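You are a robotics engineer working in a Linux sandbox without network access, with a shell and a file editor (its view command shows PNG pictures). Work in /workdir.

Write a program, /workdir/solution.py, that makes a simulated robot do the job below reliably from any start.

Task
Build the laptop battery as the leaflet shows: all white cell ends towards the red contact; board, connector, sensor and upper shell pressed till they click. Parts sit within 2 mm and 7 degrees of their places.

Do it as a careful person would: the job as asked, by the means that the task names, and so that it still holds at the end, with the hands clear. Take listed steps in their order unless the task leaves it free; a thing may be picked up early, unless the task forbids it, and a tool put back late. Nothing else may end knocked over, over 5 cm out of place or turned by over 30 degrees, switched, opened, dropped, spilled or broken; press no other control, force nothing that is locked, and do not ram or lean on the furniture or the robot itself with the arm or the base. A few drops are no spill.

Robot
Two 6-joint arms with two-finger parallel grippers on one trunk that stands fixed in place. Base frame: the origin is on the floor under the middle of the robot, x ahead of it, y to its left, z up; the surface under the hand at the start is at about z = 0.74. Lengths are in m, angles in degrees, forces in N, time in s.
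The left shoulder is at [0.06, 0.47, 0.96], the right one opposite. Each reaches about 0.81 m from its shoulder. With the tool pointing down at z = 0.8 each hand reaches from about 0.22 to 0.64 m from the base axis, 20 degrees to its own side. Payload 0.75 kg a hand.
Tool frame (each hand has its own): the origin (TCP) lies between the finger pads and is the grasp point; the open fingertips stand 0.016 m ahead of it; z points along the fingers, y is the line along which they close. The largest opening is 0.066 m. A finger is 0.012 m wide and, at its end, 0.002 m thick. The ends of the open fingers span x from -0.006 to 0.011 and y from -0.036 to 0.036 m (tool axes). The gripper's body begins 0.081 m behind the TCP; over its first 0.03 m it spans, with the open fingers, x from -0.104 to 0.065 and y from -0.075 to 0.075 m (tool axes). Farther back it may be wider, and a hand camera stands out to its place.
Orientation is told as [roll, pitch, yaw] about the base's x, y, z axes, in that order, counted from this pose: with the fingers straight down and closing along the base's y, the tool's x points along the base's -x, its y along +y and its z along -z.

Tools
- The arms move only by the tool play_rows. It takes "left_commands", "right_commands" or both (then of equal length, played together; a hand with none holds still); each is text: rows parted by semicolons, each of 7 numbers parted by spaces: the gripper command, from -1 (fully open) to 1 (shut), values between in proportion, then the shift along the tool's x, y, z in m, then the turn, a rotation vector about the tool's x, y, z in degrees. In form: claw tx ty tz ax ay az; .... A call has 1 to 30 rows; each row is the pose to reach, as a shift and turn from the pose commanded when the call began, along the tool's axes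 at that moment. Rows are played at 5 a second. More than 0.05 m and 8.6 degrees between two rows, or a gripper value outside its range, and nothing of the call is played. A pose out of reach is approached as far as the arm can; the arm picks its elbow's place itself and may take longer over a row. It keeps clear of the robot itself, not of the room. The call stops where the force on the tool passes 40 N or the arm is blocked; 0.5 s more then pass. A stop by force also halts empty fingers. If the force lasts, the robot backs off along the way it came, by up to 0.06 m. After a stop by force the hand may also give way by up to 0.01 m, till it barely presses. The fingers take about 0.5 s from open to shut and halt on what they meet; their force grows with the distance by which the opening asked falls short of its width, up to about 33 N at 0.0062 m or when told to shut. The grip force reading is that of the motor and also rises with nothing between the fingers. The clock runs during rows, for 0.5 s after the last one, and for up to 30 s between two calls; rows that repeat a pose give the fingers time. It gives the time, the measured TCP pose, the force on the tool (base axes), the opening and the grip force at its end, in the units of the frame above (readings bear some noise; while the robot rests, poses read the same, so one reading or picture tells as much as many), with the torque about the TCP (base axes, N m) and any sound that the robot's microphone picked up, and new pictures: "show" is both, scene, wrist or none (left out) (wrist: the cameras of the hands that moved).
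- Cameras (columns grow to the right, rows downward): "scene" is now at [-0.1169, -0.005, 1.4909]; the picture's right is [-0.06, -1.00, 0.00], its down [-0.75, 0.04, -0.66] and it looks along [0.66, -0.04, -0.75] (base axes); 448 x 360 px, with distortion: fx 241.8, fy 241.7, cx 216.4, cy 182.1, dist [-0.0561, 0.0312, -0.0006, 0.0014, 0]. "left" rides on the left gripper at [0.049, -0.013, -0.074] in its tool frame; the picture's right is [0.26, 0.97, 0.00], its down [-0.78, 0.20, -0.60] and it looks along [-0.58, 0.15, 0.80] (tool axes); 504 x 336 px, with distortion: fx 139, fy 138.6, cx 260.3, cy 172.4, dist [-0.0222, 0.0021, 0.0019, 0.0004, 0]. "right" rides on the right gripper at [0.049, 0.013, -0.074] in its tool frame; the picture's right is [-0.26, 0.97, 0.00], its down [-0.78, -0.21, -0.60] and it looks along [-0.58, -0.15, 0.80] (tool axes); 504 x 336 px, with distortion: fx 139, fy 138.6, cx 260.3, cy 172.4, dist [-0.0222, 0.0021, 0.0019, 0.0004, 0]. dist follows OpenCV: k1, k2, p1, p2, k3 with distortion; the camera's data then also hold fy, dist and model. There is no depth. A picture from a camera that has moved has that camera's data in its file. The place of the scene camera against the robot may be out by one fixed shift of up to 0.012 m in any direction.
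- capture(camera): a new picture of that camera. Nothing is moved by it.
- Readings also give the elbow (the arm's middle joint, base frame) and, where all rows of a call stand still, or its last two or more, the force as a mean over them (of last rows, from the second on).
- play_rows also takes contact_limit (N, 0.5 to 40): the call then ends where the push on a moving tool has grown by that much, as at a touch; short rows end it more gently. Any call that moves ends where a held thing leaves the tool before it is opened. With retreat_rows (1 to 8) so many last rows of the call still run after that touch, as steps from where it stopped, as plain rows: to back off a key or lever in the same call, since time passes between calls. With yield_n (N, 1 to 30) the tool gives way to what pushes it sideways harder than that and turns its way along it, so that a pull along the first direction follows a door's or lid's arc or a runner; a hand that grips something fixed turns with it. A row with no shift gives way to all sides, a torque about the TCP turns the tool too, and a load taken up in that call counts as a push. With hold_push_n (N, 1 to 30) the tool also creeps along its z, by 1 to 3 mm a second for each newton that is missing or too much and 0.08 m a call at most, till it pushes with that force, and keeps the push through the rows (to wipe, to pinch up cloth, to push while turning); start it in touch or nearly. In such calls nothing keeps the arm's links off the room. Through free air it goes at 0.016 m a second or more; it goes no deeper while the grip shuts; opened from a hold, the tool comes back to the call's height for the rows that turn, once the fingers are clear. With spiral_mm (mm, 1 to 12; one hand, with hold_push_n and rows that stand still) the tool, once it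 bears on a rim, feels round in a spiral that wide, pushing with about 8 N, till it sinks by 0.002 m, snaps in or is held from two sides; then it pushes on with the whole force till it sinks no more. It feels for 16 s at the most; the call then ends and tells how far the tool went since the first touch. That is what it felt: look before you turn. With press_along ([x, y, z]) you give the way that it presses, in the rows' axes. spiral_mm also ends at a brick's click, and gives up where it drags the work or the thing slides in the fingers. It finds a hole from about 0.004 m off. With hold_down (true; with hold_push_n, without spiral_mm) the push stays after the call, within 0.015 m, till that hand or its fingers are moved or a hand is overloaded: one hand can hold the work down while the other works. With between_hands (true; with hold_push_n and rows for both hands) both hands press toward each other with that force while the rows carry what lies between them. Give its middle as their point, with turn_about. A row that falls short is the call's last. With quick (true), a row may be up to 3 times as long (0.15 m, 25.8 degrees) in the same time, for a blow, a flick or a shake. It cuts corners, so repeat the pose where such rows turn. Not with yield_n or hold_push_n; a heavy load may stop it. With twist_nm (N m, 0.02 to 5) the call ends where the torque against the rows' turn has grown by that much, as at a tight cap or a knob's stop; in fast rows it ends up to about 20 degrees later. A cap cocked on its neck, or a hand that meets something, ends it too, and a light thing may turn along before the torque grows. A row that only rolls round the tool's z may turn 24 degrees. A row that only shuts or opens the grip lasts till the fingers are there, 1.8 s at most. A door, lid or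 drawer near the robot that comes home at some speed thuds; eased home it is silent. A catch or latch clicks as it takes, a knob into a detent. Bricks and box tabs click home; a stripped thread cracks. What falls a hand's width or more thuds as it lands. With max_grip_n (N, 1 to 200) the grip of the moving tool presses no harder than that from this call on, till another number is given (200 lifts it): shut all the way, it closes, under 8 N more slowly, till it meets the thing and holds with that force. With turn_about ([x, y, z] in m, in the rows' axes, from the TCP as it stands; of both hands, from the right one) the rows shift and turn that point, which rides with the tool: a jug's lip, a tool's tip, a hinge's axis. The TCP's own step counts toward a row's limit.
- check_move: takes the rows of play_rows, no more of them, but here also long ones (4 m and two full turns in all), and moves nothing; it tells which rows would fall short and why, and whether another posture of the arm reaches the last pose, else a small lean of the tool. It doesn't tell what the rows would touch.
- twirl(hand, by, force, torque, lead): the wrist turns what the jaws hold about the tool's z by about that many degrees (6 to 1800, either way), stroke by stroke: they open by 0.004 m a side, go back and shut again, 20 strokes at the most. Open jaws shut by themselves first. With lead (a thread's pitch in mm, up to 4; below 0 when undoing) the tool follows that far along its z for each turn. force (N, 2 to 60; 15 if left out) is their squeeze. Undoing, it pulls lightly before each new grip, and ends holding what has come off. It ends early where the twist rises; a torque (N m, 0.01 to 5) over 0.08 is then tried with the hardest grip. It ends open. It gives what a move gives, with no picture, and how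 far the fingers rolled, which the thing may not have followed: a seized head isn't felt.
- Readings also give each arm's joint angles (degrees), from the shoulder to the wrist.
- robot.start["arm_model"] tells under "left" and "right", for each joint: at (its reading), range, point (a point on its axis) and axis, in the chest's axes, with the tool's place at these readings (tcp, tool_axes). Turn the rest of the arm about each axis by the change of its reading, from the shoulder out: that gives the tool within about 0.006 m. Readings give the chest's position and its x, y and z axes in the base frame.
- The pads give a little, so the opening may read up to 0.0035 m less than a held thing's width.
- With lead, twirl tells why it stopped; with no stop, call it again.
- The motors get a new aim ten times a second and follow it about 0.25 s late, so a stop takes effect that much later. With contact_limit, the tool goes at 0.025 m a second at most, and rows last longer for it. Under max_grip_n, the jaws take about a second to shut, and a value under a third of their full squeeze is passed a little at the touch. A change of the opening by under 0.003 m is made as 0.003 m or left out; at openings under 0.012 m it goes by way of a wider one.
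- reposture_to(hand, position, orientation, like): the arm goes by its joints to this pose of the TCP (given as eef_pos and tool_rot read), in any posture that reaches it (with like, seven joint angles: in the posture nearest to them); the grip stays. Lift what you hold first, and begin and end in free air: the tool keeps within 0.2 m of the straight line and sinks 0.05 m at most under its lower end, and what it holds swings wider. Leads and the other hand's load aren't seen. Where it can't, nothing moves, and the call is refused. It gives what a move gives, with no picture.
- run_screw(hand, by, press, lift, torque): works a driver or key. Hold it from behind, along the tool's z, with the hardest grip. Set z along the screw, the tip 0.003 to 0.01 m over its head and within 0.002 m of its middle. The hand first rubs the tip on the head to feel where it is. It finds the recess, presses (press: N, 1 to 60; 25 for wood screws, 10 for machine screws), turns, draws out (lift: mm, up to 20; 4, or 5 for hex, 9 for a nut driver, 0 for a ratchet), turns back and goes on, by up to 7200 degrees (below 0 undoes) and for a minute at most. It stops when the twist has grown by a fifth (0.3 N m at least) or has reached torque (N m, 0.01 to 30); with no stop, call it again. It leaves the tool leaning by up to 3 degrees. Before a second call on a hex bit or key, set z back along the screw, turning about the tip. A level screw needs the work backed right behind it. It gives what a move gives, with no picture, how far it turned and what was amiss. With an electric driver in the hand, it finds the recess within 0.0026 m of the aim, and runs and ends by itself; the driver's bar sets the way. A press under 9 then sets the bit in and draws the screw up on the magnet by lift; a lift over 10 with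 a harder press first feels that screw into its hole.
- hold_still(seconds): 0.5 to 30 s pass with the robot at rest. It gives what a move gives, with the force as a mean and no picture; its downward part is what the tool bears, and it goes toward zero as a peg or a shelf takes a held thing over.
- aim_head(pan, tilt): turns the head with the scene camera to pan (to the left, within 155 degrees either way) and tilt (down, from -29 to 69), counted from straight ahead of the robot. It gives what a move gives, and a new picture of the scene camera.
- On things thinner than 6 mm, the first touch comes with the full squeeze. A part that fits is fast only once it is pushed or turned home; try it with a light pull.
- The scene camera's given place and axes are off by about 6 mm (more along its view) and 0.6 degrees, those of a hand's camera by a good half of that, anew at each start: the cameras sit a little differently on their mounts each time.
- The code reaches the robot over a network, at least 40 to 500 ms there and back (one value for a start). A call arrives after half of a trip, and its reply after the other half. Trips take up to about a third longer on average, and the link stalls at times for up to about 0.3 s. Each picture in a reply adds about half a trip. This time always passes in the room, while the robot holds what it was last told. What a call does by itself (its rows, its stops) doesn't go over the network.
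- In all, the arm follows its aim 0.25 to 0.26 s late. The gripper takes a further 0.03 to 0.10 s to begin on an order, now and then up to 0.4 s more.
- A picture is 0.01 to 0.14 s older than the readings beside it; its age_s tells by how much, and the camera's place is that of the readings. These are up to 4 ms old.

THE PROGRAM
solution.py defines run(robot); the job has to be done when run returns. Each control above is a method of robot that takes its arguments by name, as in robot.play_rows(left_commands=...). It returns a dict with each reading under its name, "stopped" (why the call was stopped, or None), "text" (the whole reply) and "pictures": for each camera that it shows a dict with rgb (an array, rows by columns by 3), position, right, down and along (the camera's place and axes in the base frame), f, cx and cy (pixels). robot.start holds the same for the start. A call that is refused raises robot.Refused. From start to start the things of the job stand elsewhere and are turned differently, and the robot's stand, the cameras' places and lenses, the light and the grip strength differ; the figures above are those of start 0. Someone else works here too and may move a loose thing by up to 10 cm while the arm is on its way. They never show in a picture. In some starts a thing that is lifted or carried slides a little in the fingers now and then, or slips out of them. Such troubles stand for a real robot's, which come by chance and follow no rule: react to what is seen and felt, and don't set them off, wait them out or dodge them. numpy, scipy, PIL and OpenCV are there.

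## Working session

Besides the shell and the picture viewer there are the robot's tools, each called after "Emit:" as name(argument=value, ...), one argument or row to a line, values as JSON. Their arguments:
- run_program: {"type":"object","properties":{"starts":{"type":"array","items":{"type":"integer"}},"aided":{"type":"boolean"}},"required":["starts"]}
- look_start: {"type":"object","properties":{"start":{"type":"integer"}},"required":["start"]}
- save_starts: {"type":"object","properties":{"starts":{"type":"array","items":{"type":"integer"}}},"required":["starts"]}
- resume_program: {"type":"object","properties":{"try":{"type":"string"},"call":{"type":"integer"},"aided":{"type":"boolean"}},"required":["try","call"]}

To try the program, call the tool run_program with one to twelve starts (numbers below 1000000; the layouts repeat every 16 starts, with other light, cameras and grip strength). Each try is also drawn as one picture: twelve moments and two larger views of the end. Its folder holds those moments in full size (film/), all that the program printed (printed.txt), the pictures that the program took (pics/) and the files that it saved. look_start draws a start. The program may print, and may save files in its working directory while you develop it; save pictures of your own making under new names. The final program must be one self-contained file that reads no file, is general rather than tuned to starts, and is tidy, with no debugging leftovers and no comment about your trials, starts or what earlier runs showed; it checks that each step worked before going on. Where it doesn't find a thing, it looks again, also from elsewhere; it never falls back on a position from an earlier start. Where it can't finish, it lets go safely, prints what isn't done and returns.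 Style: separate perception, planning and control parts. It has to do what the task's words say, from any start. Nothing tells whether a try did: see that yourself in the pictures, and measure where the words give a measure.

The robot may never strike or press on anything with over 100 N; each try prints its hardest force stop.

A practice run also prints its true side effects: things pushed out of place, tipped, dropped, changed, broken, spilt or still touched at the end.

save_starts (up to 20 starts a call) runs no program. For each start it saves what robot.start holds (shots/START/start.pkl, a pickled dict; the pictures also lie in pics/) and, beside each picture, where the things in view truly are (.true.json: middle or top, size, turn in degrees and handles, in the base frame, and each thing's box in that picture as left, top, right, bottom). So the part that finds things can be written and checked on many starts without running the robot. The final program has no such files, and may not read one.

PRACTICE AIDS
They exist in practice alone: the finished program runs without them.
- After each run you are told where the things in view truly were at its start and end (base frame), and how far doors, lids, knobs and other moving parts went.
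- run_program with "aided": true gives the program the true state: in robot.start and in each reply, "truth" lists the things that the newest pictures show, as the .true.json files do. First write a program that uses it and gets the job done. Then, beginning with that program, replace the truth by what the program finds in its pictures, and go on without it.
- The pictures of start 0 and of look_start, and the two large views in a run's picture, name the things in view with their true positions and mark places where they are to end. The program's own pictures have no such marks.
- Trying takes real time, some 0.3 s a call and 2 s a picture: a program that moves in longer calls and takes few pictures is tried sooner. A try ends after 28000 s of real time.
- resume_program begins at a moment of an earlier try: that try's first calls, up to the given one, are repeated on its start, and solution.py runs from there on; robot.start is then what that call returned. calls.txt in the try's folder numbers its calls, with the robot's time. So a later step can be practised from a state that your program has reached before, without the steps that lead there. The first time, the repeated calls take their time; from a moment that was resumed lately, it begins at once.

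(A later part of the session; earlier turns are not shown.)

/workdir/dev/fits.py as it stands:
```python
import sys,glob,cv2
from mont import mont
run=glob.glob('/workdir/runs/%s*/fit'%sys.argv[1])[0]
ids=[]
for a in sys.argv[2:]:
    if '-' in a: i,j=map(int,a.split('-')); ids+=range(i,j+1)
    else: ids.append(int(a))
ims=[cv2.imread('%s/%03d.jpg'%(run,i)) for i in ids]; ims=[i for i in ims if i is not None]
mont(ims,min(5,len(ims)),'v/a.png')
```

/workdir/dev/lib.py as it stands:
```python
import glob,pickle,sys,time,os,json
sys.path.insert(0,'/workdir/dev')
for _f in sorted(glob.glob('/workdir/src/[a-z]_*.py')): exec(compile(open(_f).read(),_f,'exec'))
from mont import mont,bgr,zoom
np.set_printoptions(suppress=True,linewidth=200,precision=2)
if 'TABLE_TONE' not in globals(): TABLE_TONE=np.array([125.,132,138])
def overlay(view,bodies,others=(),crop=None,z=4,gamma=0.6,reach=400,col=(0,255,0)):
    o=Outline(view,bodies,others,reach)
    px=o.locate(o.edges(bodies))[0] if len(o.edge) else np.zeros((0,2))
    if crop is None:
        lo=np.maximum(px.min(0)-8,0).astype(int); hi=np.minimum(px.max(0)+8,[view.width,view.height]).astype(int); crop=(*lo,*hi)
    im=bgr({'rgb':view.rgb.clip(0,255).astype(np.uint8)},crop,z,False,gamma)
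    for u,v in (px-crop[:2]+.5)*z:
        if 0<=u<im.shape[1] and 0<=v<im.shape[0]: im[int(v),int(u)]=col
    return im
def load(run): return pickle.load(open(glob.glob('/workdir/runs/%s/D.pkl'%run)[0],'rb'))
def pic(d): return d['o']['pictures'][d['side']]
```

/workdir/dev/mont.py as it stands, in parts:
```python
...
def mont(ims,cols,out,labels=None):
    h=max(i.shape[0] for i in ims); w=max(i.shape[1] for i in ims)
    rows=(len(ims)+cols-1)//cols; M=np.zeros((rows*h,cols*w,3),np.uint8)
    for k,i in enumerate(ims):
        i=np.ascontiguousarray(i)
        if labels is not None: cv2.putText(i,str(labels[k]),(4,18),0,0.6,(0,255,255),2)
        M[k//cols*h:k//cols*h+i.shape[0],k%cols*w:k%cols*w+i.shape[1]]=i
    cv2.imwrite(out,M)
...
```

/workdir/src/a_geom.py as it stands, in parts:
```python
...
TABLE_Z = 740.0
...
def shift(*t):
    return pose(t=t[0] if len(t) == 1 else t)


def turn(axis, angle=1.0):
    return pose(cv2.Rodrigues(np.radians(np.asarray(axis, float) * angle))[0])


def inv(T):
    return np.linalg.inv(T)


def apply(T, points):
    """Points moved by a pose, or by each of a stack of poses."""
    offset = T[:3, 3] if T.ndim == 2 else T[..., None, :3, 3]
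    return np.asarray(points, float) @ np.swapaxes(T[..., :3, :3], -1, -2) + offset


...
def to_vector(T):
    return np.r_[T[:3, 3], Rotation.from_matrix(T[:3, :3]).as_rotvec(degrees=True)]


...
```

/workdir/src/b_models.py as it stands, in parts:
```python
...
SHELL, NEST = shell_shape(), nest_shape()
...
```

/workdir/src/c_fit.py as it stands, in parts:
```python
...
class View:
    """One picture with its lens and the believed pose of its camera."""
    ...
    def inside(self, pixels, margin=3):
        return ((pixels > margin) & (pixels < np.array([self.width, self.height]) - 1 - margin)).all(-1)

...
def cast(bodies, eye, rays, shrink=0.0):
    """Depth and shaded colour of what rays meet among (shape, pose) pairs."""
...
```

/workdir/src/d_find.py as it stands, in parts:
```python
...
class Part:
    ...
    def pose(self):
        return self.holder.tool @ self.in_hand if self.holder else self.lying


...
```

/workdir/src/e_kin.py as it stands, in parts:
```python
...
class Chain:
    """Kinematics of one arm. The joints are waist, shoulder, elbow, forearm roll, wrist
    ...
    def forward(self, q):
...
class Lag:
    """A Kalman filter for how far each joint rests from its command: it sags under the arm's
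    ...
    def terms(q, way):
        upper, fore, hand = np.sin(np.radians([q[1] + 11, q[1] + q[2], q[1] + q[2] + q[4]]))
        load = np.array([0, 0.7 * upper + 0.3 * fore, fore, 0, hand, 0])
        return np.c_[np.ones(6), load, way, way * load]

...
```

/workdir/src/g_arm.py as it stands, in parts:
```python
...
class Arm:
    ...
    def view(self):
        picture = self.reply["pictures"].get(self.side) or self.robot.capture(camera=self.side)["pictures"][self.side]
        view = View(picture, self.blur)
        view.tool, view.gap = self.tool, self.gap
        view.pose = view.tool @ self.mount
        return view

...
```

```bash
cd /workdir; tail -c +3400 runs/011_start1/printed.txt | cut -c1-140 | grep -v 'sweep' | head -120
```

```text
0.5  -7.08 -8.28  6.1   0.62  0.56] [16.2, 17.9, -0.4] gap 5.3
[66]  fit 23 shell right agr 0.37 len 2535 [ 1.07  0.67  0.29  1.8  -0.6  -0.93 -0.3  -0.37 -0.02]
[66]  fit 24 held heat sensor agr 0.22 len 136 [-0.03 -0.08 -0.27  0.06 -0.05  0.01]
[66]    seen     [ 0.14 -6.41 -8.35  6.05 -0.24  0.7 ] [15.7, 17.7, 0.4] gap 5.3
[68]  fit 25 shell right agr 0.35 len 1480 [ 0.11  0.43  0.74 -0.05 -0.43  0.25  0.05  0.1  -0.  ]
[68]  fit 26 held heat sensor agr 0.08 len 140 [ 0.04  0.05  0.14 -0.11 -0.16  0.07]
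[71]    hover    [ 16.18  29.67 -25.04  -6.82   4.35   0.34] [-8.7, -8.7, 1.8] gap 5.3
[72]    down     [ 15.57  26.61 -20.56  -6.74   3.26   0.34] [-3.2, -3.5, 1.2] gap 5.3
[76]    slide    [ 16.1   24.81 -27.13  -5.57   3.8    0.33] [-6.8, -8.3, 0.8] gap 5.3
[77]    level    [ 0.36 -1.72  0.91  1.93  0.09  0.14] [17.2, 16.4, -0.2] gap 5.3
[78]  fit 27 shell right agr 0.40 len 2254 [ 0.69  0.28  0.11  0.13 -1.15 -0.49 -0.31 -0.16 -0.04]
[78]  fit 28 held heat sensor agr 0.31 len 140 [-0.09  0.01 -0.2  -0.66  0.07  0.07]
[78]    seen     [ 0.05 -1.42  0.55  1.86  0.66  0.24] [15.6, 14.7, 0.6] gap 5.3
[80]  fit 29 shell right agr 0.36 len 1416 [ 0.15 -0.14  0.48 -0.08 -0.55  0.11  0.13 -0.01  0.03]
[80]  fit 30 held heat sensor agr 0.13 len 140 [ 0.07  0.05  0.16 -0.12  0.31  0.08]
[83]    hover    [ 15.84  25.53 -21.44  -1.95   3.54   0.25] [-2.7, -2.3, -0.5] gap 5.3
[84]    down     [ 15.44  24.73 -20.08  -2.39   3.45   0.26] [5.3, 4.8, 0.1] gap 5.3
[88]    slide    [ 15.91  22.94 -23.94  -5.49   3.78   0.65] [-11.0, -12.7, 0.6] gap 5.3
[89]    level    [ 0.72 -4.14 -8.66  8.78  0.86  0.66] [11.7, 14.5, -0.3] gap 5.3
[90]  fit 31 shell right agr 0.39 len 2536 [ 0.74  0.22  0.36  1.01 -0.4  -0.64 -0.01 -0.25  0.03]
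[90]  fit 32 held heat sensor agr 0.24 len 133 [ 0.03 -0.06 -0.22  0.17 -0.2  -0.02]
[90]    seen     [ 0.29 -3.92 -8.56  8.57  0.32  0.78] [11.9, 13.4, 0.3] gap 5.3
[91]    push     [-0.09 -7.02 -8.44  7.8   0.64  0.83] [-20.1, -15.6, 3.6] gap 5.3
[92]    push     [-0.09 -6.93 -8.59  7.78  0.54  0.91] [15.1, 18.1, 1.0] gap 5.3
[94]  fit 33 shell right agr 0.38 len 2550 [-0.36 -0.54 -0.98 -0.46 -0.27  0.51  0.    0.22 -0.01]
[94]  fit 34 locate heat sensor agr 0.32 len 144 [-1.54 -0.68 -1.39  0.17 -0.48 -0.27]
[94] before press [-9.93  5.55  1.05 -0.04  0.06  0.73]
[101]    press 0 [ 13.   -86.79  21.24] [-3.7, -4.9, 8.2]
[102]    press 2 [ 13.9  -85.79  21.2 ] [7.6, 6.8, 10.4]
[103]    press 4 [ 14.02 -85.78  21.21] [4.0, 1.8, 9.6]
[104]    press 6 [ 14.23 -85.76  21.11] [8.0, 5.4, 12.1]
[105]    press 8 [ 14.35 -85.65  21.13] [3.7, 1.7, 14.5]
[106]    press 10 [ 14.46 -85.53  21.13] [-0.3, -1.3, 16.2]
[107]    press 12 [ 16.19 -83.04  21.18] [-12.1, -14.1, 12.1]
[108]    press 14 [ 17.31 -82.13  21.06] [-1.5, -2.9, 15.9]
[109]    press 16 [ 17.41 -82.13  21.06] [-4.8, -6.2, 17.5]
[110]    press 18 [ 17.51 -82.13  20.96] [-5.8, -8.4, 19.0]
[111]  fit 35 shell right agr 0.37 len 2895 [-0.13  0.02 -0.07 -0.4  -0.28  0.11 -0.12  0.07 -0.  ]
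[111]  fit 36 locate heat sensor agr 0.01 len 107 [ 0.04 -0.4  -0.88  0.02 -0.04 -0.19]
[111] after press [ 0.04 -0.4  -0.88  0.02 -0.04 -0.19]
[112] handover plan (np.float64(1.7222125908479724), np.int64(240), np.int64(175), np.float64(5.599999999999994)) 0.2263084597802205 0.96018
[113]  fit 37 locate connector agr 0.50 len 168 [-0.26 -0.18 -0.34 -0.25  0.24 -0.08]
[114]  fit 38 locate connector agr 0.48 len 375 [ 0.02 -0.12  0.01 -0.11  0.01 -0.14]
[116] at grasp miss [-0.1   0.47  0.31]
[117] gap 33.0 force 28.4 miss [-0.76 -0.89  0.19]
[118]  fit 39 held connector agr 0.29 len 230 [-0.82 -0.08  0.1  -0.05  0.28 -0.1 ]
[118] gap 33.0
[118] meeting [337.79 -38.78 963.32 -19.1   37.08  90.38]
[120]  fit 40 held connector agr 0.51 len 229 [-0.12 -0.05  0.07 -0.05  1.7  -0.04]
[122]  fit 41 offered connector agr 0.56 len 477 [ 1.3  -0.7  -3.18 -2.59  1.1   0.17  0.37  0.05 -0.01  0.78 -1.92 -0.4 ]
[123]  fit 42 offered connector agr 0.53 len 983 [-0.61  0.57  1.4  -0.36  0.33 -0.37  0.3   0.15  0.12  0.91 -1.88 -0.3 ]
[129] take miss [-0.19 -0.36  0.71]
[130] gap 5.3 miss [ 0.47 -0.44  0.16]
[135]  fit 43 held connector agr 0.38 len 153 [-0.09  0.08 -0.22 -0.21 -0.31  0.18]
[135] gap 5.3
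[136]  fit 44 shell left agr 0.40 len 2715 [ 0.53 -0.09 -0.08  0.18 -1.1  -0.54  0.18  0.08 -0.02]
[136]  fit 45 held connector agr 0.24 len 154 [-0.01 -0.05 -0.06  0.68  0.24 -0.12]
[137]  fit 46 shell left agr 0.40 len 2813 [-0.13 -0.48  0.37  0.44 -1.11 -0.14 -0.03  0.06 -0.02]
[137]  fit 47 held connector agr 0.04 len 158 [-0.1  -0.   -0.13  0.37  0.19 -0.08]
[138]    hover    [ 6.7   2.39  0.3  -3.26 -0.17 -0.08] [20.2, -20.0, -5.8] gap 5.3
[139]    down     [ 7.03  2.91 -0.66  5.78 -0.28 -0.23] [-7.7, 7.9, 3.7] gap 5.3
[140]    slide    [ 6.97 -2.31  0.03  5.81  0.13 -0.13] [-16.7, 18.6, 6.0] gap 5.3
[141]    level    [ 0.37 -1.7  -0.28  4.64 -0.3   0.01] [14.8, -14.9, -3.9] gap 5.3
[142]  fit 48 shell left agr 0.41 len 2932 [ 1.32  0.44 -0.13 -0.06 -1.23 -0.28  0.01  0.08 -0.01]
[142]  fit 49 held connector agr 0.04 len 133 [ 0.2   0.03  0.05 -0.13 -0.52  0.09]
[142]    seen     [-0.53 -0.97  0.13  4.6  -0.45  0.04] [14.2, -13.7, -4.7] gap 5.3
[144]  fit 50 shell left agr 0.38 len 2841 [ 1.12 -2.93  1.85  3.74 -1.94 -0.17 -2.82  0.12 -0.05]
[144]  fit 51 held connector agr 0.10 len 158 [ 0.1  -0.02 -0.09  0.44  0.77 -0.02]
[147]    hover    [ 6.92  2.33  0.23 -3.65  0.02  0.01] [19.3, -19.8, -5.1] gap 5.3
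[148]    down     [ 6.37  1.85  1.53  2.07 -0.24  0.15] [2.7, -4.2, 8.5] gap 5.3
[152]    slide    [ 6.45 -1.64  1.29  1.67 -0.14  0.26] [-16.4, 18.3, 5.1] gap 5.3
[153]    level    [-0.29 -1.62  2.09  0.38 -0.92  0.2 ] [14.9, -13.6, -1.7] gap 5.3
[154]  fit 52 shell left agr 0.26 len 2921 [ 2.58 -1.66  2.07  4.89 -1.95 -3.48 -0.67  0.07 -0.14]
[154]  fit 53 held connector agr 0.23 len 153 [-0.31  0.03 -0.08 -0.14 -0.18  0.04]
[154]    seen     [-1.03 -1.06  0.17  1.98  0.81  0.71] [13.5, -13.8, -2.4] gap 5.3
[156]  fit 54 shell left agr 0.08 len 2808 [-0.13 -0.92 -0.33 -0.45 -0.27 -0.83 -1.16  0.11  0.02]
[156]  fit 55 held connector agr 0.27 len 157 [ 0.13 -0.   -0.06  0.39  1.17 -0.14]
[158]    hover    [ 6.59  2.34 -0.21 -3.54 -0.    0.03] [-14.7, 15.2, 1.6] gap 5.3
[159]    down     [ 6.12  0.47  3.55 -1.44 -0.43  0.15] [-6.2, 6.1, 7.4] gap 5.3
[163]    slide    [ 6.8  -1.6   0.1   6.46  0.08 -0.03] [-15.1, 15.8, 1.5] gap 5.3
[164]    level    [ 0.06 -1.45  0.51  6.57 -0.42  0.25] [15.2, -16.4, -5.8] gap 5.3
[165]  fit 56 shell left agr 0.05 len 2990 [-0.94 -2.31  0.58 -0.83  0.33 -1.07 -0.31  0.08 -0.04]
[165]  fit 57 held connector agr 0.20 len 130 [ 0.38  0.05  0.09 -0.06 -1.51 -0.03]
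[165]    seen     [-1.55 -1.6   0.58  6.28 -0.5   0.16] [14.4, -16.2, -4.8] gap 5.3
[166]    push     [-0.17 -0.69  1.83  3.92 -0.46  0.22] [-14.0, 13.1, 5.3] gap 5.3
[167]    push     [-0.57 -1.12  1.88  3.61 -0.1   0.11] [-9.1, 8.5, 7.7] gap 5.3
[169]  fit 58 shell left agr 0.09 len 2862 [-0.12 -2.13  0.76  0.38  0.71 -1.39  0.23  0.05 -0.03]
[169]  fit 59 locate connector agr 0.05 len 154 [-0.49  0.1  -1.2  -0.04 -0.94  0.69]
[169] before press [ 1.34 -1.1   4.07 -0.61 -1.04  0.79]
[176]    press 0 [ 22.92 -57.45  30.77] [-13.2, 12.2, 3.4]
[177]    press 2 [ 23.3  -55.78  27.05] [1.6, -2.7, 2.8]
[178]    press 4 [ 23.48 -56.5   25.94] [-0.3, -0.7, 1.9]
[179]    press 6 [ 23.01 -56.03  23.93] [10.5, -9.4, -5.2]
[180]    press 8 [ 22.44 -56.57  23.76] [-8.5, 7.2, 3.6]
[181]    press 10 [ 22.36 -56.3   19.44] [2.2, -2.3, 3.3]
[182]    press 12 [ 22.39 -56.06  16.43] [1.7, -0.3, 3.6]
[183]    press 14 [ 24.19 -57.4   16.45] [-13.0, 13.5, 3.0]
[184]    press 16 [ 23.98 -56.89  14.09] [-4.6, 4.8, 5.1]
[185]    press 18 [ 23.74 -57.31  13.97] [-12.5, 13.4, 3.8]
[186]  fit 60 shell left agr 0.08 len 2859 [ 0.94 -2.1  -0.31  0.75  1.15 -2.76  0.31  0.01  0.02]
[186]  fit 61 locate connector agr 0.15 len 163 [ 3.46 -0.22  2.32  0.25  3.98 -2.15]
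[186] after press [ 3.46 -0.22  2.32  0.25  3.98 -2.15]
[187] handover plan (np.float64(4.05096625578749), np.int64(574), np.int64(327), np.float64(22.870307752419592)) 3.4553999133796927 0.337497
[188]  fit 62 locate control board agr 0.36 len 364 [-2.32  0.55 -0.26 -0.09  0.02 -0.03]
[189]  fit 63 locate control board agr 0.40 len 768 [-0.33  0.19  0.4   0.46 -0.09  0.01]
[196] at grasp miss [-0.69 -0.35  0.9 ]
[197] gap 17.4 force 28.1 miss [-1.2  -0.57  0.98]
[198]  fit 64 held control board agr 0.37 len 355 [ 0.   -0.19 -0.01  0.36 -0.07  0.96]
[198] gap 17.4
[198] meeting [336.06  19.49 905.74 -66.05  28.04  44.82]
[200]  fit 65 held control board agr 0.43 len 374 [-1.86  0.13 -0.09 -0.45  1.43  0.37]
[203]  fit 66 offered control board agr 0.28 len 712 [ 2.56  1.49 -0.18 -1.91  1.6   0.34  0.33  0.02  1.33 -2.48 -0.81  0.16]
[204]  fit 67 offered control board agr 0.28 len 1439 [-0.   -0.17  0.09 -1.18  0.06 -0.28  0.56  0.04  2.01 -3.22 -0.6   0.36]
[207] take miss [-0.67  0.46 -0.18]
[208] gap 4.2 miss [-0.67  0.73 -0.65]
[213]  fit 68 held control board agr 0.27 len 477 [-0.44  0.33 -0.26  4.52  3.1   1.75]
[213] gap 4.2
[214]  fit 69 shell left agr 0.17 len 2353 [ 0.54 -0.45 -0.73 -0.23 -0.65 -0.4   0.55 -0.18 -0.05]
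[214]  fit 70 held control board agr 0.19 len 473 [ 0.11  0.07  0.32 -3.35 -2.    0.14]
[215]  fit 71 shell left agr 0.16 len 2556 [ 0.15  0.68 -2.72  1.08 -0.57 -0.02  0.53 -0.11 -0.05]
```

```bash
cd /workdir; dev/py dev/fits.py 011_start6 33 35 36 44 48; cp v/a.png v/b.png; dev/py dev/fits.py 011_start1 48 50 52 54 56; python3 -c "
import cv2,numpy as np
a=cv2.imread('v/a.png');b=cv2.imread('v/b.png');cv2.imwrite('v/a.png',np.vstack([b,a]))"; ls runs/011_start6/pics | head -80 | tr '\n' ' '
```

```text
000_left.json 000_left.png 000_right.json 000_right.png 000_scene.json 000_scene.png 007_left.json 007_left.png 009_left.json 009_left.png 010_left.json 010_left.png 013_left.json 013_left.png 015_left.json 015_left.png 021_right.json 021_right.png 022_right.json 022_right.png 025_right.json 025_right.png 028_right.json 028_right.png 029_right.json 029_right.png 036_right.json 036_right.png 037_right.json 037_right.png 048_right.json 048_right.png 051_right.json 051_right.png 055_left.json 055_left.png 056_left.json 056_left.png 070_left.json 070_left.png 074_left.json 074_left.png 075_left.json 075_left.png 080_left.json 080_left.png 082_left.json 082_left.png 088_left.json 088_left.png 091_left.json 091_left.png 099_left.json 099_left.png 103_left.json 103_left.png 119_left.json 119_left.png 124_right.json 124_right.png 125_right.json 125_right.png 132_right.json 132_right.png 135_right.json 135_right.png 139_left.json 139_left.png 140_left.json 140_left.png 151_left.json 151_left.png 155_left.json 155_left.png 156_left.json 156_left.png 168_left.json 168_left.png 170_left.json 170_left.png 
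```

View /workdir/v/a.png

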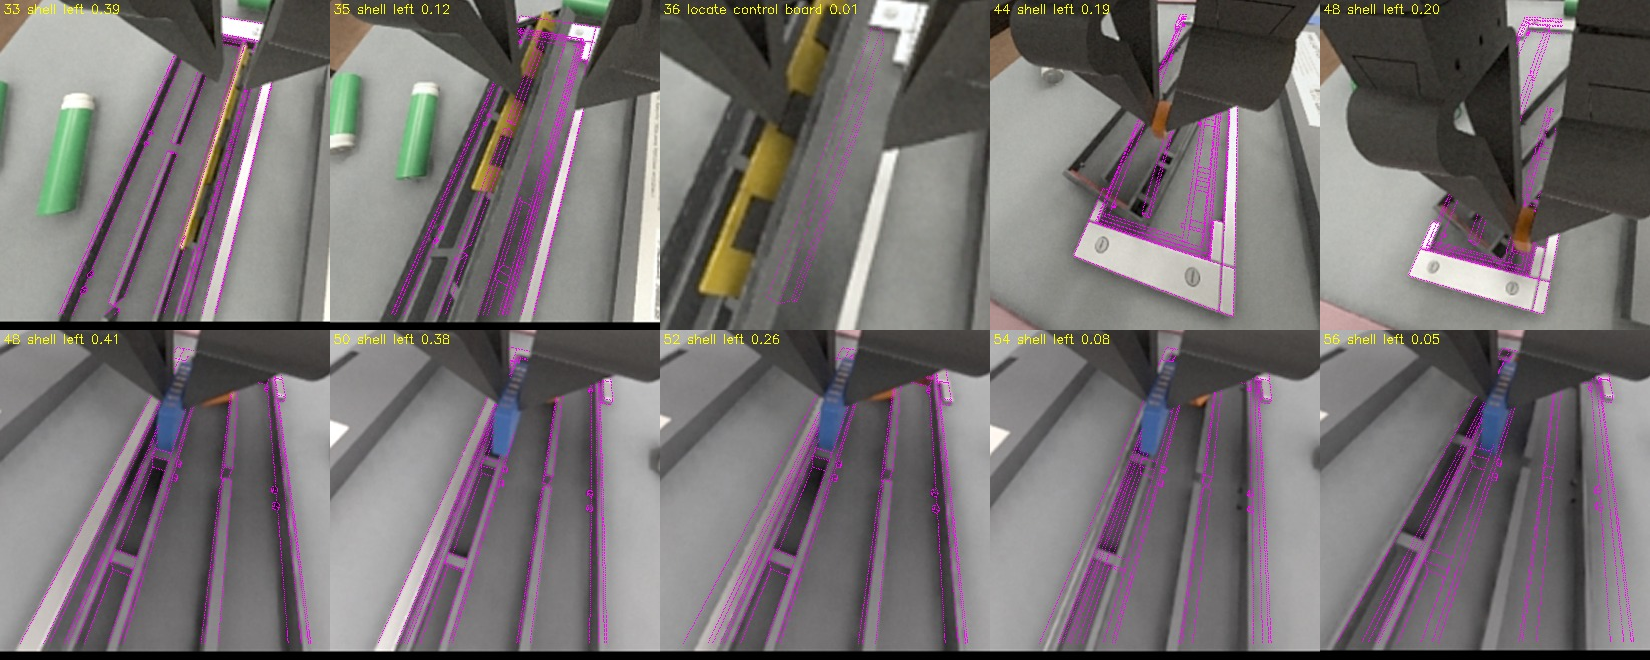

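```bash
cd /workdir; git add -A src dev >/dev/null; git commit -qm wip; cat > dev/stiff.py <<'E'
from lib import *
for run in ['010_start0','010_start8','011_start1','011_start4','011_start6']:
    C=pickle.load(open('runs/%s/calls.pkl'%run,'rb'))
    for side in('left','right'):
        ch=Chain([60,470 if side=='left' else -470,960]); D=[];T=[];Q=[]
        for c in C:
            if c[0]!=side: continue
            q=c[2]; F=ch.forward(q); J=[]
            for e in np.eye(6):
                G=ch.forward(q+.01*e); J.append(np.r_[(G[:3,3]-F[:3,3])/1000,Rotation.from_matrix(G[:3,:3]@F[:3,:3].T).as_rotvec()]/np.radians(.01))
            T.append(np.array(J)@c[6]); D.append(c[1]-q); Q.append(q)
        if len(D)<25: continue
        D,T,Q=map(np.array,(D,T,Q)); out=[]
        for j in range(6):
            load=np.array([Lag.terms(q,np.zeros(6))[j,1] for q in Q])
            A=np.c_[T[:,j],np.ones(len(D)),load]; w=np.ones(len(D))
            for _ in range(5):
                s=np.linalg.lstsq(A*w[:,None],D[:,j]*w,rcond=None)[0]; r=D[:,j]-A@s; w=1/np.sqrt(1+(r/.05)**2)
            out.append('%.3f(%.2f|%.2f)'%(s[0],np.median(abs(r)),T[:,j].std()))
        print(run,side,len(D),*out)
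E
dev/py dev/stiff.py
```

```text
bash: git: command not found
bash: git: command not found
Traceback (most recent call last):
  File "/workdir/dev/stiff.py", line 11, in <module>
    T.append(np.array(J)@c[6]); D.append(c[1]-q); Q.append(q)
             ~~~~~~~~~~~^~~~~
ValueError: matmul: Input operand 1 has a mismatch in its core dimension 0, with gufunc signature (n?,k),(k,m?)->(n?,m?) (size 3 is different from 6)
```

```bash
cd /workdir; cat > dev/save <<'E'
#!/bin/bash
cd /workdir; mkdir -p bak; d=bak/$(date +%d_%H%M)_$1; mkdir -p $d; cp -r src dev/*.py solution.py $d/
E
chmod +x dev/save; dev/save exp; sed -i 's/if c\[0\]!=side: continue/if c[0]!=side or len(c[6])<6: continue/' dev/stiff.py; dev/py dev/stiff.py
```

```text
011_start1 left 144 -0.121(0.16|0.55) -0.153(0.53|2.11) -0.114(0.22|3.12) -0.345(0.12|0.19) 0.027(0.21|2.60) 0.160(0.14|0.05)
011_start1 right 111 -0.078(0.12|0.71) -0.058(0.41|2.69) -0.089(0.48|2.99) -0.624(0.12|0.21) -0.019(0.30|2.34) -0.212(0.13|0.04)
011_start4 left 128 -0.149(0.11|0.47) -0.173(0.44|3.23) -0.106(0.22|2.82) -0.266(0.16|0.22) -0.037(0.28|2.03) 0.433(0.16|0.05)
011_start4 right 38 -0.161(0.18|0.57) -0.169(0.29|1.53) -0.105(0.27|3.14) -0.276(0.12|0.20) -0.027(0.20|2.43) -1.071(0.22|0.06)
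011_start6 left 141 -0.088(0.14|0.42) -0.102(0.36|2.60) -0.110(0.32|2.96) -0.300(0.09|0.16) -0.012(0.31|2.35) -1.388(0.12|0.04)
011_start6 right 43 -0.010(0.07|0.55) -0.291(0.40|1.24) -0.074(0.23|2.53) -0.372(0.11|0.18) -0.035(0.18|2.02) -0.055(0.17|0.06)
```

```bash
cd /workdir; cat > dev/stiff.py <<'E'
from lib import *
for run in ['010_start0','010_start8','011_start1','011_start4','011_start6']:
    C=pickle.load(open('runs/%s/calls.pkl'%run,'rb'))
    for side in('left','right'):
        ch=Chain([60,470 if side=='left' else -470,960]); A=[];b=[];tq=[]
        for c in C:
            if c[0]!=side: continue
            q=c[2]; F=ch.forward(q); J=[]
            for e in np.eye(6):
                G=ch.forward(q+.01*e); J.append(np.r_[(G[:3,3]-F[:3,3])/1000,Rotation.from_matrix(G[:3,:3]@F[:3,:3].T).as_rotvec()]/np.radians(.01))
            W=np.linalg.inv(np.array(J)); load=Lag.terms(q,np.zeros(6))[:,1]
            A.append(np.c_[W*(c[1]-q),W,(W*load)[:,[1,2,4]]][:3]); b.append(c[6][:3])
        if len(A)<25: continue
        A=np.concatenate(A); b=np.concatenate(b); w=np.ones(len(b))
        for _ in range(6):
            s=np.linalg.lstsq(A*w[:,None],b*w,rcond=None)[0]; r=b-A@s; w=1/np.sqrt(1+(r/1)**2)
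        print(run,side,len(b)//3,s[:6],'res',np.median(abs(r.reshape(-1,3)),0),b.reshape(-1,3).std(0))
E
dev/py dev/stiff.py; python3 - <<'E'
import pickle,numpy as np
np.set_printoptions(suppress=True,linewidth=200,precision=2)
C=pickle.load(open('/workdir/runs/011_start6/calls.pkl','rb'))
for c in C[76:96]: print(c[0],c[1]-c[2],c[6],c[2])
E
```

```text
010_start0 right 131 [-0.23 -2.39 -2.04  0.22  0.6  -0.11] res [2.34 1.95 0.98] [7.22 5.87 5.38]
010_start8 right 126 [ 0.32 -2.57 -1.12  0.21  0.47  0.25] res [3.38 3.75 1.19] [8.18 8.62 6.13]
011_start1 left 144 [-1.3  -2.17 -1.72  0.11  1.69 -0.12] res [2.6  2.41 1.41] [10.04  9.78  5.16]
011_start1 right 111 [-0.32 -1.99  0.1   3.09  0.89 -1.23] res [4.12 4.46 2.6 ] [8.51 8.92 4.72]
011_start4 left 128 [-0.89 -2.3  -1.24  0.89 -0.1  -0.15] res [2.63 2.45 1.78] [8.   7.31 7.61]
011_start4 right 38 [-1.08 -1.63 -2.11 -2.05  3.92  0.7 ] res [2.86 2.71 1.85] [9.54 9.06 4.44]
011_start6 left 141 [-3.13 -1.96 -0.24  0.02  1.42  0.02] res [6.11 3.54 1.84] [9.03 8.49 5.52]
011_start6 right 43 [-2.68 -2.35 -0.82 -1.07  3.66  1.52] res [1.36 1.26 1.61] [6.71 8.46 3.55]
left [-0.31 -0.27 -0.04 -0.34 -0.12 -0.15] [-2.    1.   -0.4  -0.16 -0.21  0.07] [ -29.62   44.82   77.97  -13.79   60.41 -114.3 ]
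left [ 0.07 -1.96 -1.11  0.19  0.49 -0.16] [ 1.8  -1.6  -6.4  -0.15 -0.14  0.08] [ -29.16   42.46   77.49  -13.47   63.09 -114.77]
left [ 0.04 -1.9  -0.74  0.03 -0.02 -0.2 ] [-1.5  -0.1  -5.6  -0.18 -0.2   0.09] [ -29.13   42.4    77.12  -13.3    63.6  -114.73]
left [ 0.13 -0.2  -1.12 -0.29  0.02  0.02] [-11.1    6.2    3.6    0.13   0.24  -0.11] [ -32.08   45.46   74.69  -13.26   62.57 -117.34]
left [ 0.16 -0.41 -0.83 -0.2  -0.13 -0.05] [-9.3   5.6   3.8   0.2   0.2  -0.12] [ -31.76   45.78   74.4   -13.44   62.54 -116.82]
left [ 0.14 -0.17 -0.18 -0.1   0.02 -0.15] [ 3.8  -1.4   6.7   0.21  0.23 -0.1 ] [ -31.74   45.99   74.67  -13.62   61.73 -116.97]
left [ 0.13  0.04 -0.19  0.18 -0.07  0.05] [ 1.3  -0.6   7.7   0.18  0.24 -0.08] [ -31.73   45.99   74.69  -13.66   61.59 -116.83]
left [ 0.06  0.22 -0.13  0.3  -0.11  0.04] [ 2.9  -1.   10.5   0.16  0.24 -0.13] [ -31.65   46.03   74.64  -13.81   61.41 -116.75]
left [-0.14  0.41 -0.09  0.22 -0.25  0.13] [-1.    1.4  13.7   0.22  0.24 -0.09] [ -31.66   46.06   74.61  -13.76   61.34 -116.79]
left [-0.14  0.7  -0.17  0.14 -0.35  0.22] [-8.2   5.9  15.6  -0.02  0.14  0.06] [ -31.66   45.99   74.7   -13.71   61.22 -116.81]
left [-0.15  0.75 -0.12  0.07 -0.61  0.18] [-9.3   7.   18.1  -0.07  0.04  0.11] [ -31.65   46.16   74.65  -13.67   61.26 -116.7 ]
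left [-0.21  0.93 -0.08 -0.08 -0.86  0.19] [-4.6   4.5  20.7   0.3   0.29 -0.1 ] [ -31.59   46.21   74.61  -13.83   61.29 -116.66]
left [-0.23  1.2  -0.21  0.22 -0.85  0.27] [-4.7   4.4  22.5   0.23  0.33 -0.06] [ -31.58   46.16   74.73  -13.89   61.07 -116.68]
left [-0.25  1.38 -0.13  0.24 -1.17  0.39] [-5.5   6.4  24.6   0.25  0.31 -0.08] [ -31.55   46.2    74.65  -13.94   61.18 -116.74]
left [-0.2   1.48 -0.21  0.29 -1.04  0.41] [-13.3   10.4   26.1   -0.04   0.03   0.06] [ -31.6    46.33   74.72  -14.02   60.84 -116.69]
left [-0.14 -2.19 -0.75 -0.12  0.47  0.4 ] [ 4.5  -3.8  -7.6  -0.18 -0.24  0.17] [ -31.66   43.61   74.05  -12.95   64.61 -118.35]
left [ 0.22 -0.75 -0.3   0.05  0.32  0.07] [ 7.   -3.8   1.8  -0.19 -0.23  0.01] [-20.85 -17.91 111.15   0.37  88.22  10.24]
left [ 0.21 -0.73 -0.34  0.05  0.34  0.06] [ 6.7  -4.    1.2  -0.21 -0.24  0.04] [-20.83 -17.93 111.19   0.37  88.21  10.25]
right [ 0.11 -0.33 -0.65  0.01 -0.16 -0.07] [-8.5  -5.    1.4  -0.14  0.14 -0.01] [  34.89   42.94   74.38   -3.21   60.36 -119.2 ]
right [ 0.11 -0.36 -0.67 -0.    0.12  0.04] [-4.8  -3.    2.8  -0.19  0.15  0.03] [  34.89   42.97   74.39   -3.19   60.09 -119.31]
```

```bash
cd /workdir; cat > src/d_detect.py <<'E'
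# ======================================================================================
# Perception: finding things anywhere on the table
# ======================================================================================

def plan_view(view, xs, ys, z):
    """The picture laid out on a level, with rows along xs and columns along ys, and where it reaches."""
    points = apply(inv(view.pose), np.stack(np.broadcast_arrays(xs[:, None], ys, z), -1))
    pixels = view.pixels(points).astype(np.float32)
    return cv2.remap(view.rgb, pixels, None, cv2.INTER_LINEAR), view.inside(pixels, 1) & (points[..., 2] > 20)


def find_shell(view):
    """The pose of the lower shell by its looks from above, and how well they match."""
    step, eye = 3.0, view.pose[:3, 3]
    xs, ys = np.arange(180, 820, step), np.arange(-620, 620, step)
    plan = plan_view(view, xs, ys, TABLE_Z + 5)[0]
    patch = np.stack(np.broadcast_arrays(np.arange(-49, 50, 1.0)[:, None], np.arange(-139, 140, 1.0), TABLE_Z + 5), -1)
    best = -1.0, None
    for yaw in (0, -6, 6, 180):
        rays = (patch + 450 * X - eye).reshape(-1, 3)
        T = shift(450, 0, TABLE_Z) @ turn(Z, yaw)
        looks = cast([(SHELL, T), (NEST, T)], eye, rays)[1].reshape(patch.shape).astype(np.float32)
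        looks = cv2.resize(cv2.GaussianBlur(looks, (0, 0), 3), None, fx=1 / step, fy=1 / step, interpolation=cv2.INTER_AREA)
        _, score, _, (column, row) = cv2.minMaxLoc(cv2.matchTemplate(plan, looks, cv2.TM_CCOEFF_NORMED))
        if score > best[0]:
            best = score, shift(xs[row] + 48, ys[column] + 138, TABLE_Z) @ turn(Z, yaw)
    return best
E
cat > dev/nest1.py <<'E'
from lib import *
Y0=[-40,60,-90,60,160,10,110,10,-40,-90,60,60,-40,-40,110,60]
ims=[]
for s in range(16):
    st=pickle.load(open('shots/%d/start.pkl'%s,'rb')); v=View(st['pictures']['scene']); t=time.time()
    sc,T=find_shell(v); print(s,'%.2f'%sc,to_vector(T)-[448,Y0[s],740,0,0,0],'%.1fs'%(time.time()-t),st['head pan, tilt'],np.array(st['left_eef_pos']),np.array(st['right_eef_pos']))
    p=plan_view(v,np.arange(800,180,-2.),np.arange(620,-620,-2.),745)[0]; ims.append(p[:,:,::-1].astype(np.uint8))
mont(ims[:9],3,'v/a.png')
E
dev/py dev/nest1.py
```

```text
0 0.90 [  2. -13.   0.   0.   0.   0.] 0.6s [-3.2, 48.5] [0.34 0.1  1.03] [ 0.4  -0.22  1.03]
1 0.89 [-4.  4.  0.  0.  0.  0.] 0.6s [-5.0, 53.2] [0.36 0.21 1.07] [ 0.33 -0.13  0.99]
2 0.87 [-13.   1.   0.   0.   0.   0.] 0.6s [-8.3, 46.8] [0.35 0.01 0.99] [ 0.34 -0.24  1.03]
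3 0.86 [-7.  1.  0.  0.  0.  0.] 0.5s [-8.7, 46.5] [0.34 0.1  0.98] [ 0.27 -0.1   1.07]
4 0.88 [-1.  6.  0.  0.  0.  0.] 0.5s [-0.3, 50.5] [0.41 0.3  1.02] [ 0.27 -0.09  1.07]
5 0.87 [-1. -6.  0.  0.  0.  0.] 0.6s [5.7, 44.7] [0.34 0.09 1.04] [ 0.27 -0.11  1.07]
6 0.87 [5. 5. 0. 0. 0. 0.] 0.5s [1.7, 58.5] [0.46 0.26 0.97] [ 0.32 -0.14  1.01]
7 0.85 [ 2. -6.  0.  0.  0.  0.] 0.5s [-2.5, 47.7] [0.32 0.14 1.04] [ 0.31 -0.17  1.07]
8 0.89 [-7.  2.  0.  0.  0.  0.] 0.6s [-6.0, 53.1] [0.34 0.1  1.03] [ 0.31 -0.16  1.05]
9 0.83 [23. 49.  0.  0.  0.  0.] 0.5s [-19.6, 45.6] [0.29 0.02 1.04] [ 0.4  -0.34  0.98]
10 0.86 [65.  7.  0.  0.  0.  0.] 0.5s [-4.4, 56.0] [0.26 0.13 1.07] [ 0.33 -0.12  1.  ]
11 0.87 [53.  7.  0.  0.  0.  0.] 0.6s [14.4, 45.9] [0.32 0.15 1.04] [ 0.37 -0.2   0.98]
12 0.85 [5. 2. 0. 0. 0. 0.] 0.5s [-13.1, 61.2] [0.28 0.04 1.06] [ 0.36 -0.27  1.02]
13 0.89 [-1.  5.  0.  0.  0.  0.] 0.6s [-1.8, 57.4] [0.34 0.08 0.98] [ 0.36 -0.27  1.04]
14 0.88 [-10.  -7.   0.   0.   0.   0.] 0.5s [-7.9, 52.2] [0.38 0.17 0.97] [ 0.32 -0.15  1.06]
15 0.89 [ 8. -8.  0.  0.  0.  0.] 0.6s [7.2, 58.2] [0.34 0.24 1.  ] [ 0.34 -0.09  0.97]
```

View /workdir/v/a.png

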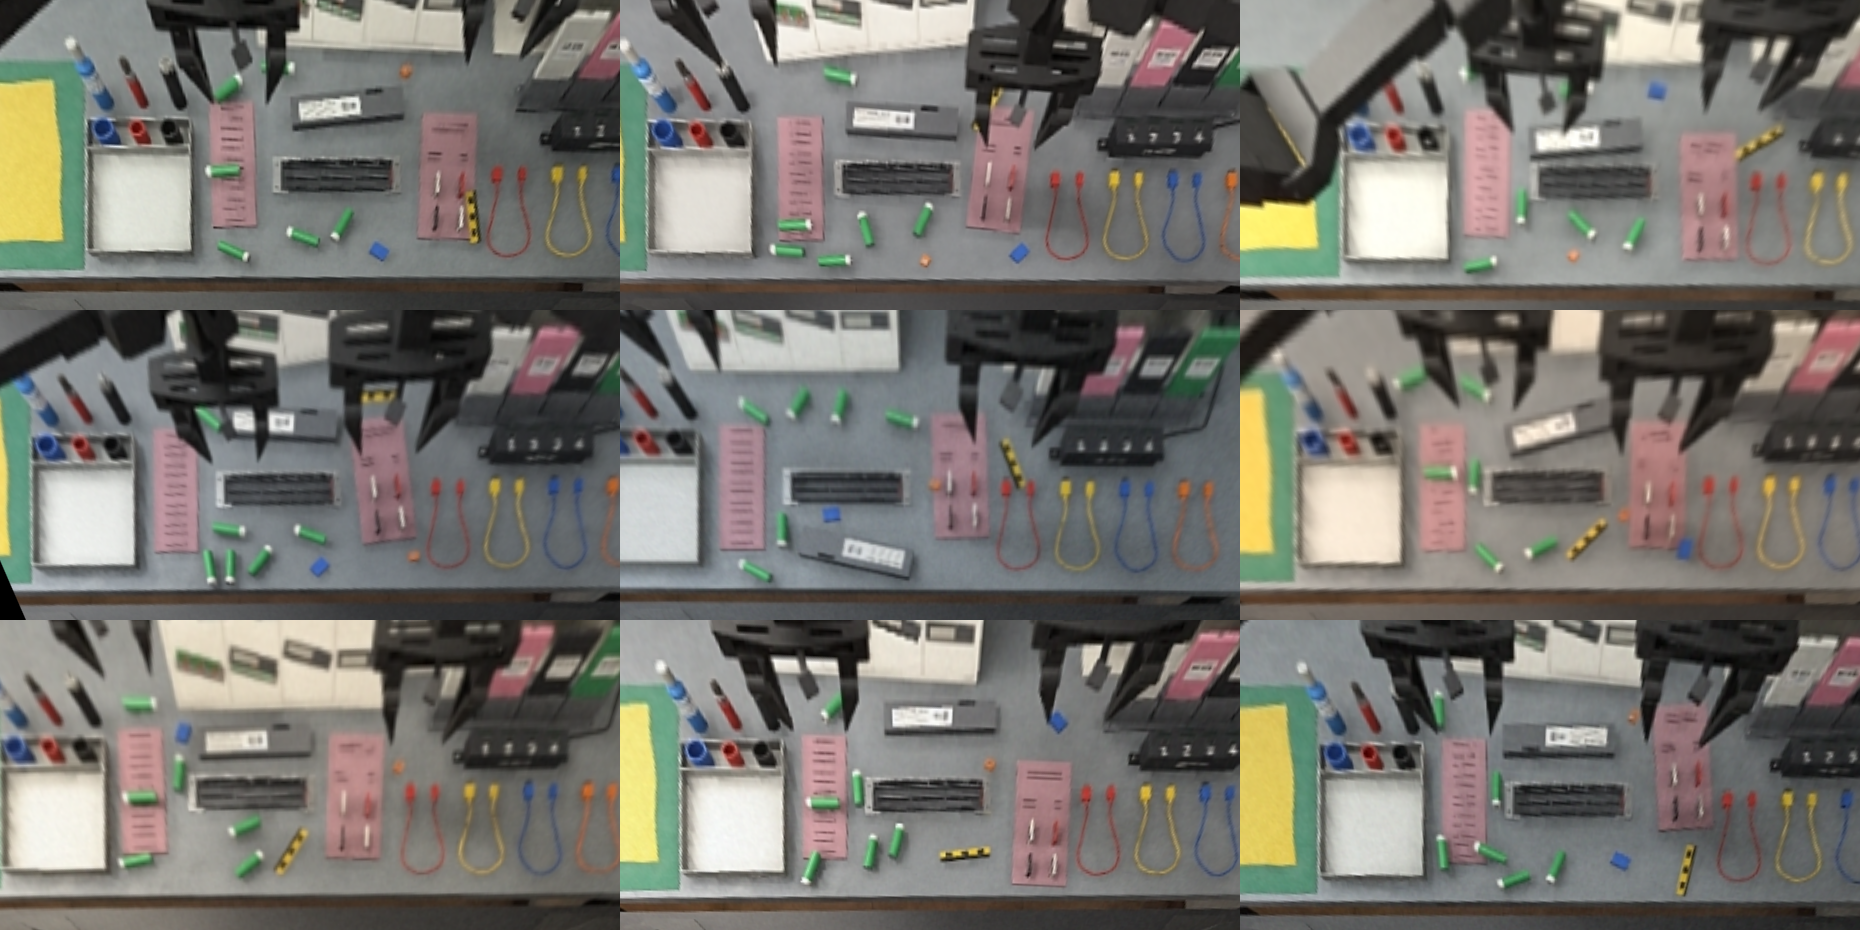

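```bash
cd /workdir; cat > dev/t.py <<'E'
from lib import *
for s in (0,9,10,11):
    seen={}
    for f in sorted(glob.glob('shots/%d/pics/*.true.json'%s)):
        for t in json.load(open(f))['things']: seen[(t['name'],tuple(t.get('centre',t.get('top',[]))))]=t
    print(s,[(k[0],np.round(np.array(k[1])*1000).tolist(),t.get('yaw')) for k,t in seen.items() if s==0 or 'shell' in k[0] or 'nest' in k[0]])
print([t for k,t in seen.items() if 'shell' in k[0]])
ims=[]
for s in range(9,16):
    st=pickle.load(open('shots/%d/start.pkl'%s,'rb')); v=View(st['pictures']['scene'])
    p=plan_view(v,np.arange(800,180,-2.),np.arange(620,-620,-2.),745)[0]; ims.append(p[:,:,::-1].astype(np.uint8))
mont(ims[:9],3,'v/a.png')
E
dev/py dev/t.py
```

```text
0 [('minus contact', [356.0, -234.0, 755.0], -92.0), ('bridge contact', [354.0, -282.0, 755.0], -92.0), ('bridge contact', [422.0, -237.0, 755.0], -92.0), ('plus contact', [420.0, -285.0, 755.0], -92.0), ('battery cell', [295.0, 164.0, 749.0], -115.0), ('battery cell', [345.0, -50.0, 749.0], 151.0), ('battery cell', [450.0, 186.0, 755.0], 93.0), ('battery cell', [659.0, 77.0, 749.0], -94.0), ('battery cell', [324.0, 27.0, 749.0], 70.0), ('battery cell', [614.0, 176.0, 752.0], -45.0), ('control board', [363.0, -311.0, 749.0], -174.0), ('connector', [298.0, -125.0, 743.0], -122.0), ('heat sensor', [658.0, -179.0, 743.0], 39.0), ('upper battery shell', [581.0, -60.0, 747.0], -84.0), ('contact rest', [447.0, -262.0, 745.0], -92.0), ('wide red plug', [450.0, -360.0, 744.0], -90.0)]
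9 [('upper battery shell', [661.0, -62.0, 747.0], -80.0)]
10 [('upper battery shell', [630.0, 49.0, 747.0], -88.0)]
11 [('upper battery shell', [592.0, 62.0, 747.0], -92.0)]
[{'name': 'upper battery shell', 'centre': [0.592, 0.062, 0.747], 'size': [0.224, 0.056, 0.015], 'yaw': -92.0, 'tilt': 0, 'foot_top_z': [0.74, 0.754], 'box': [220, 177, 263, 195]}]
```

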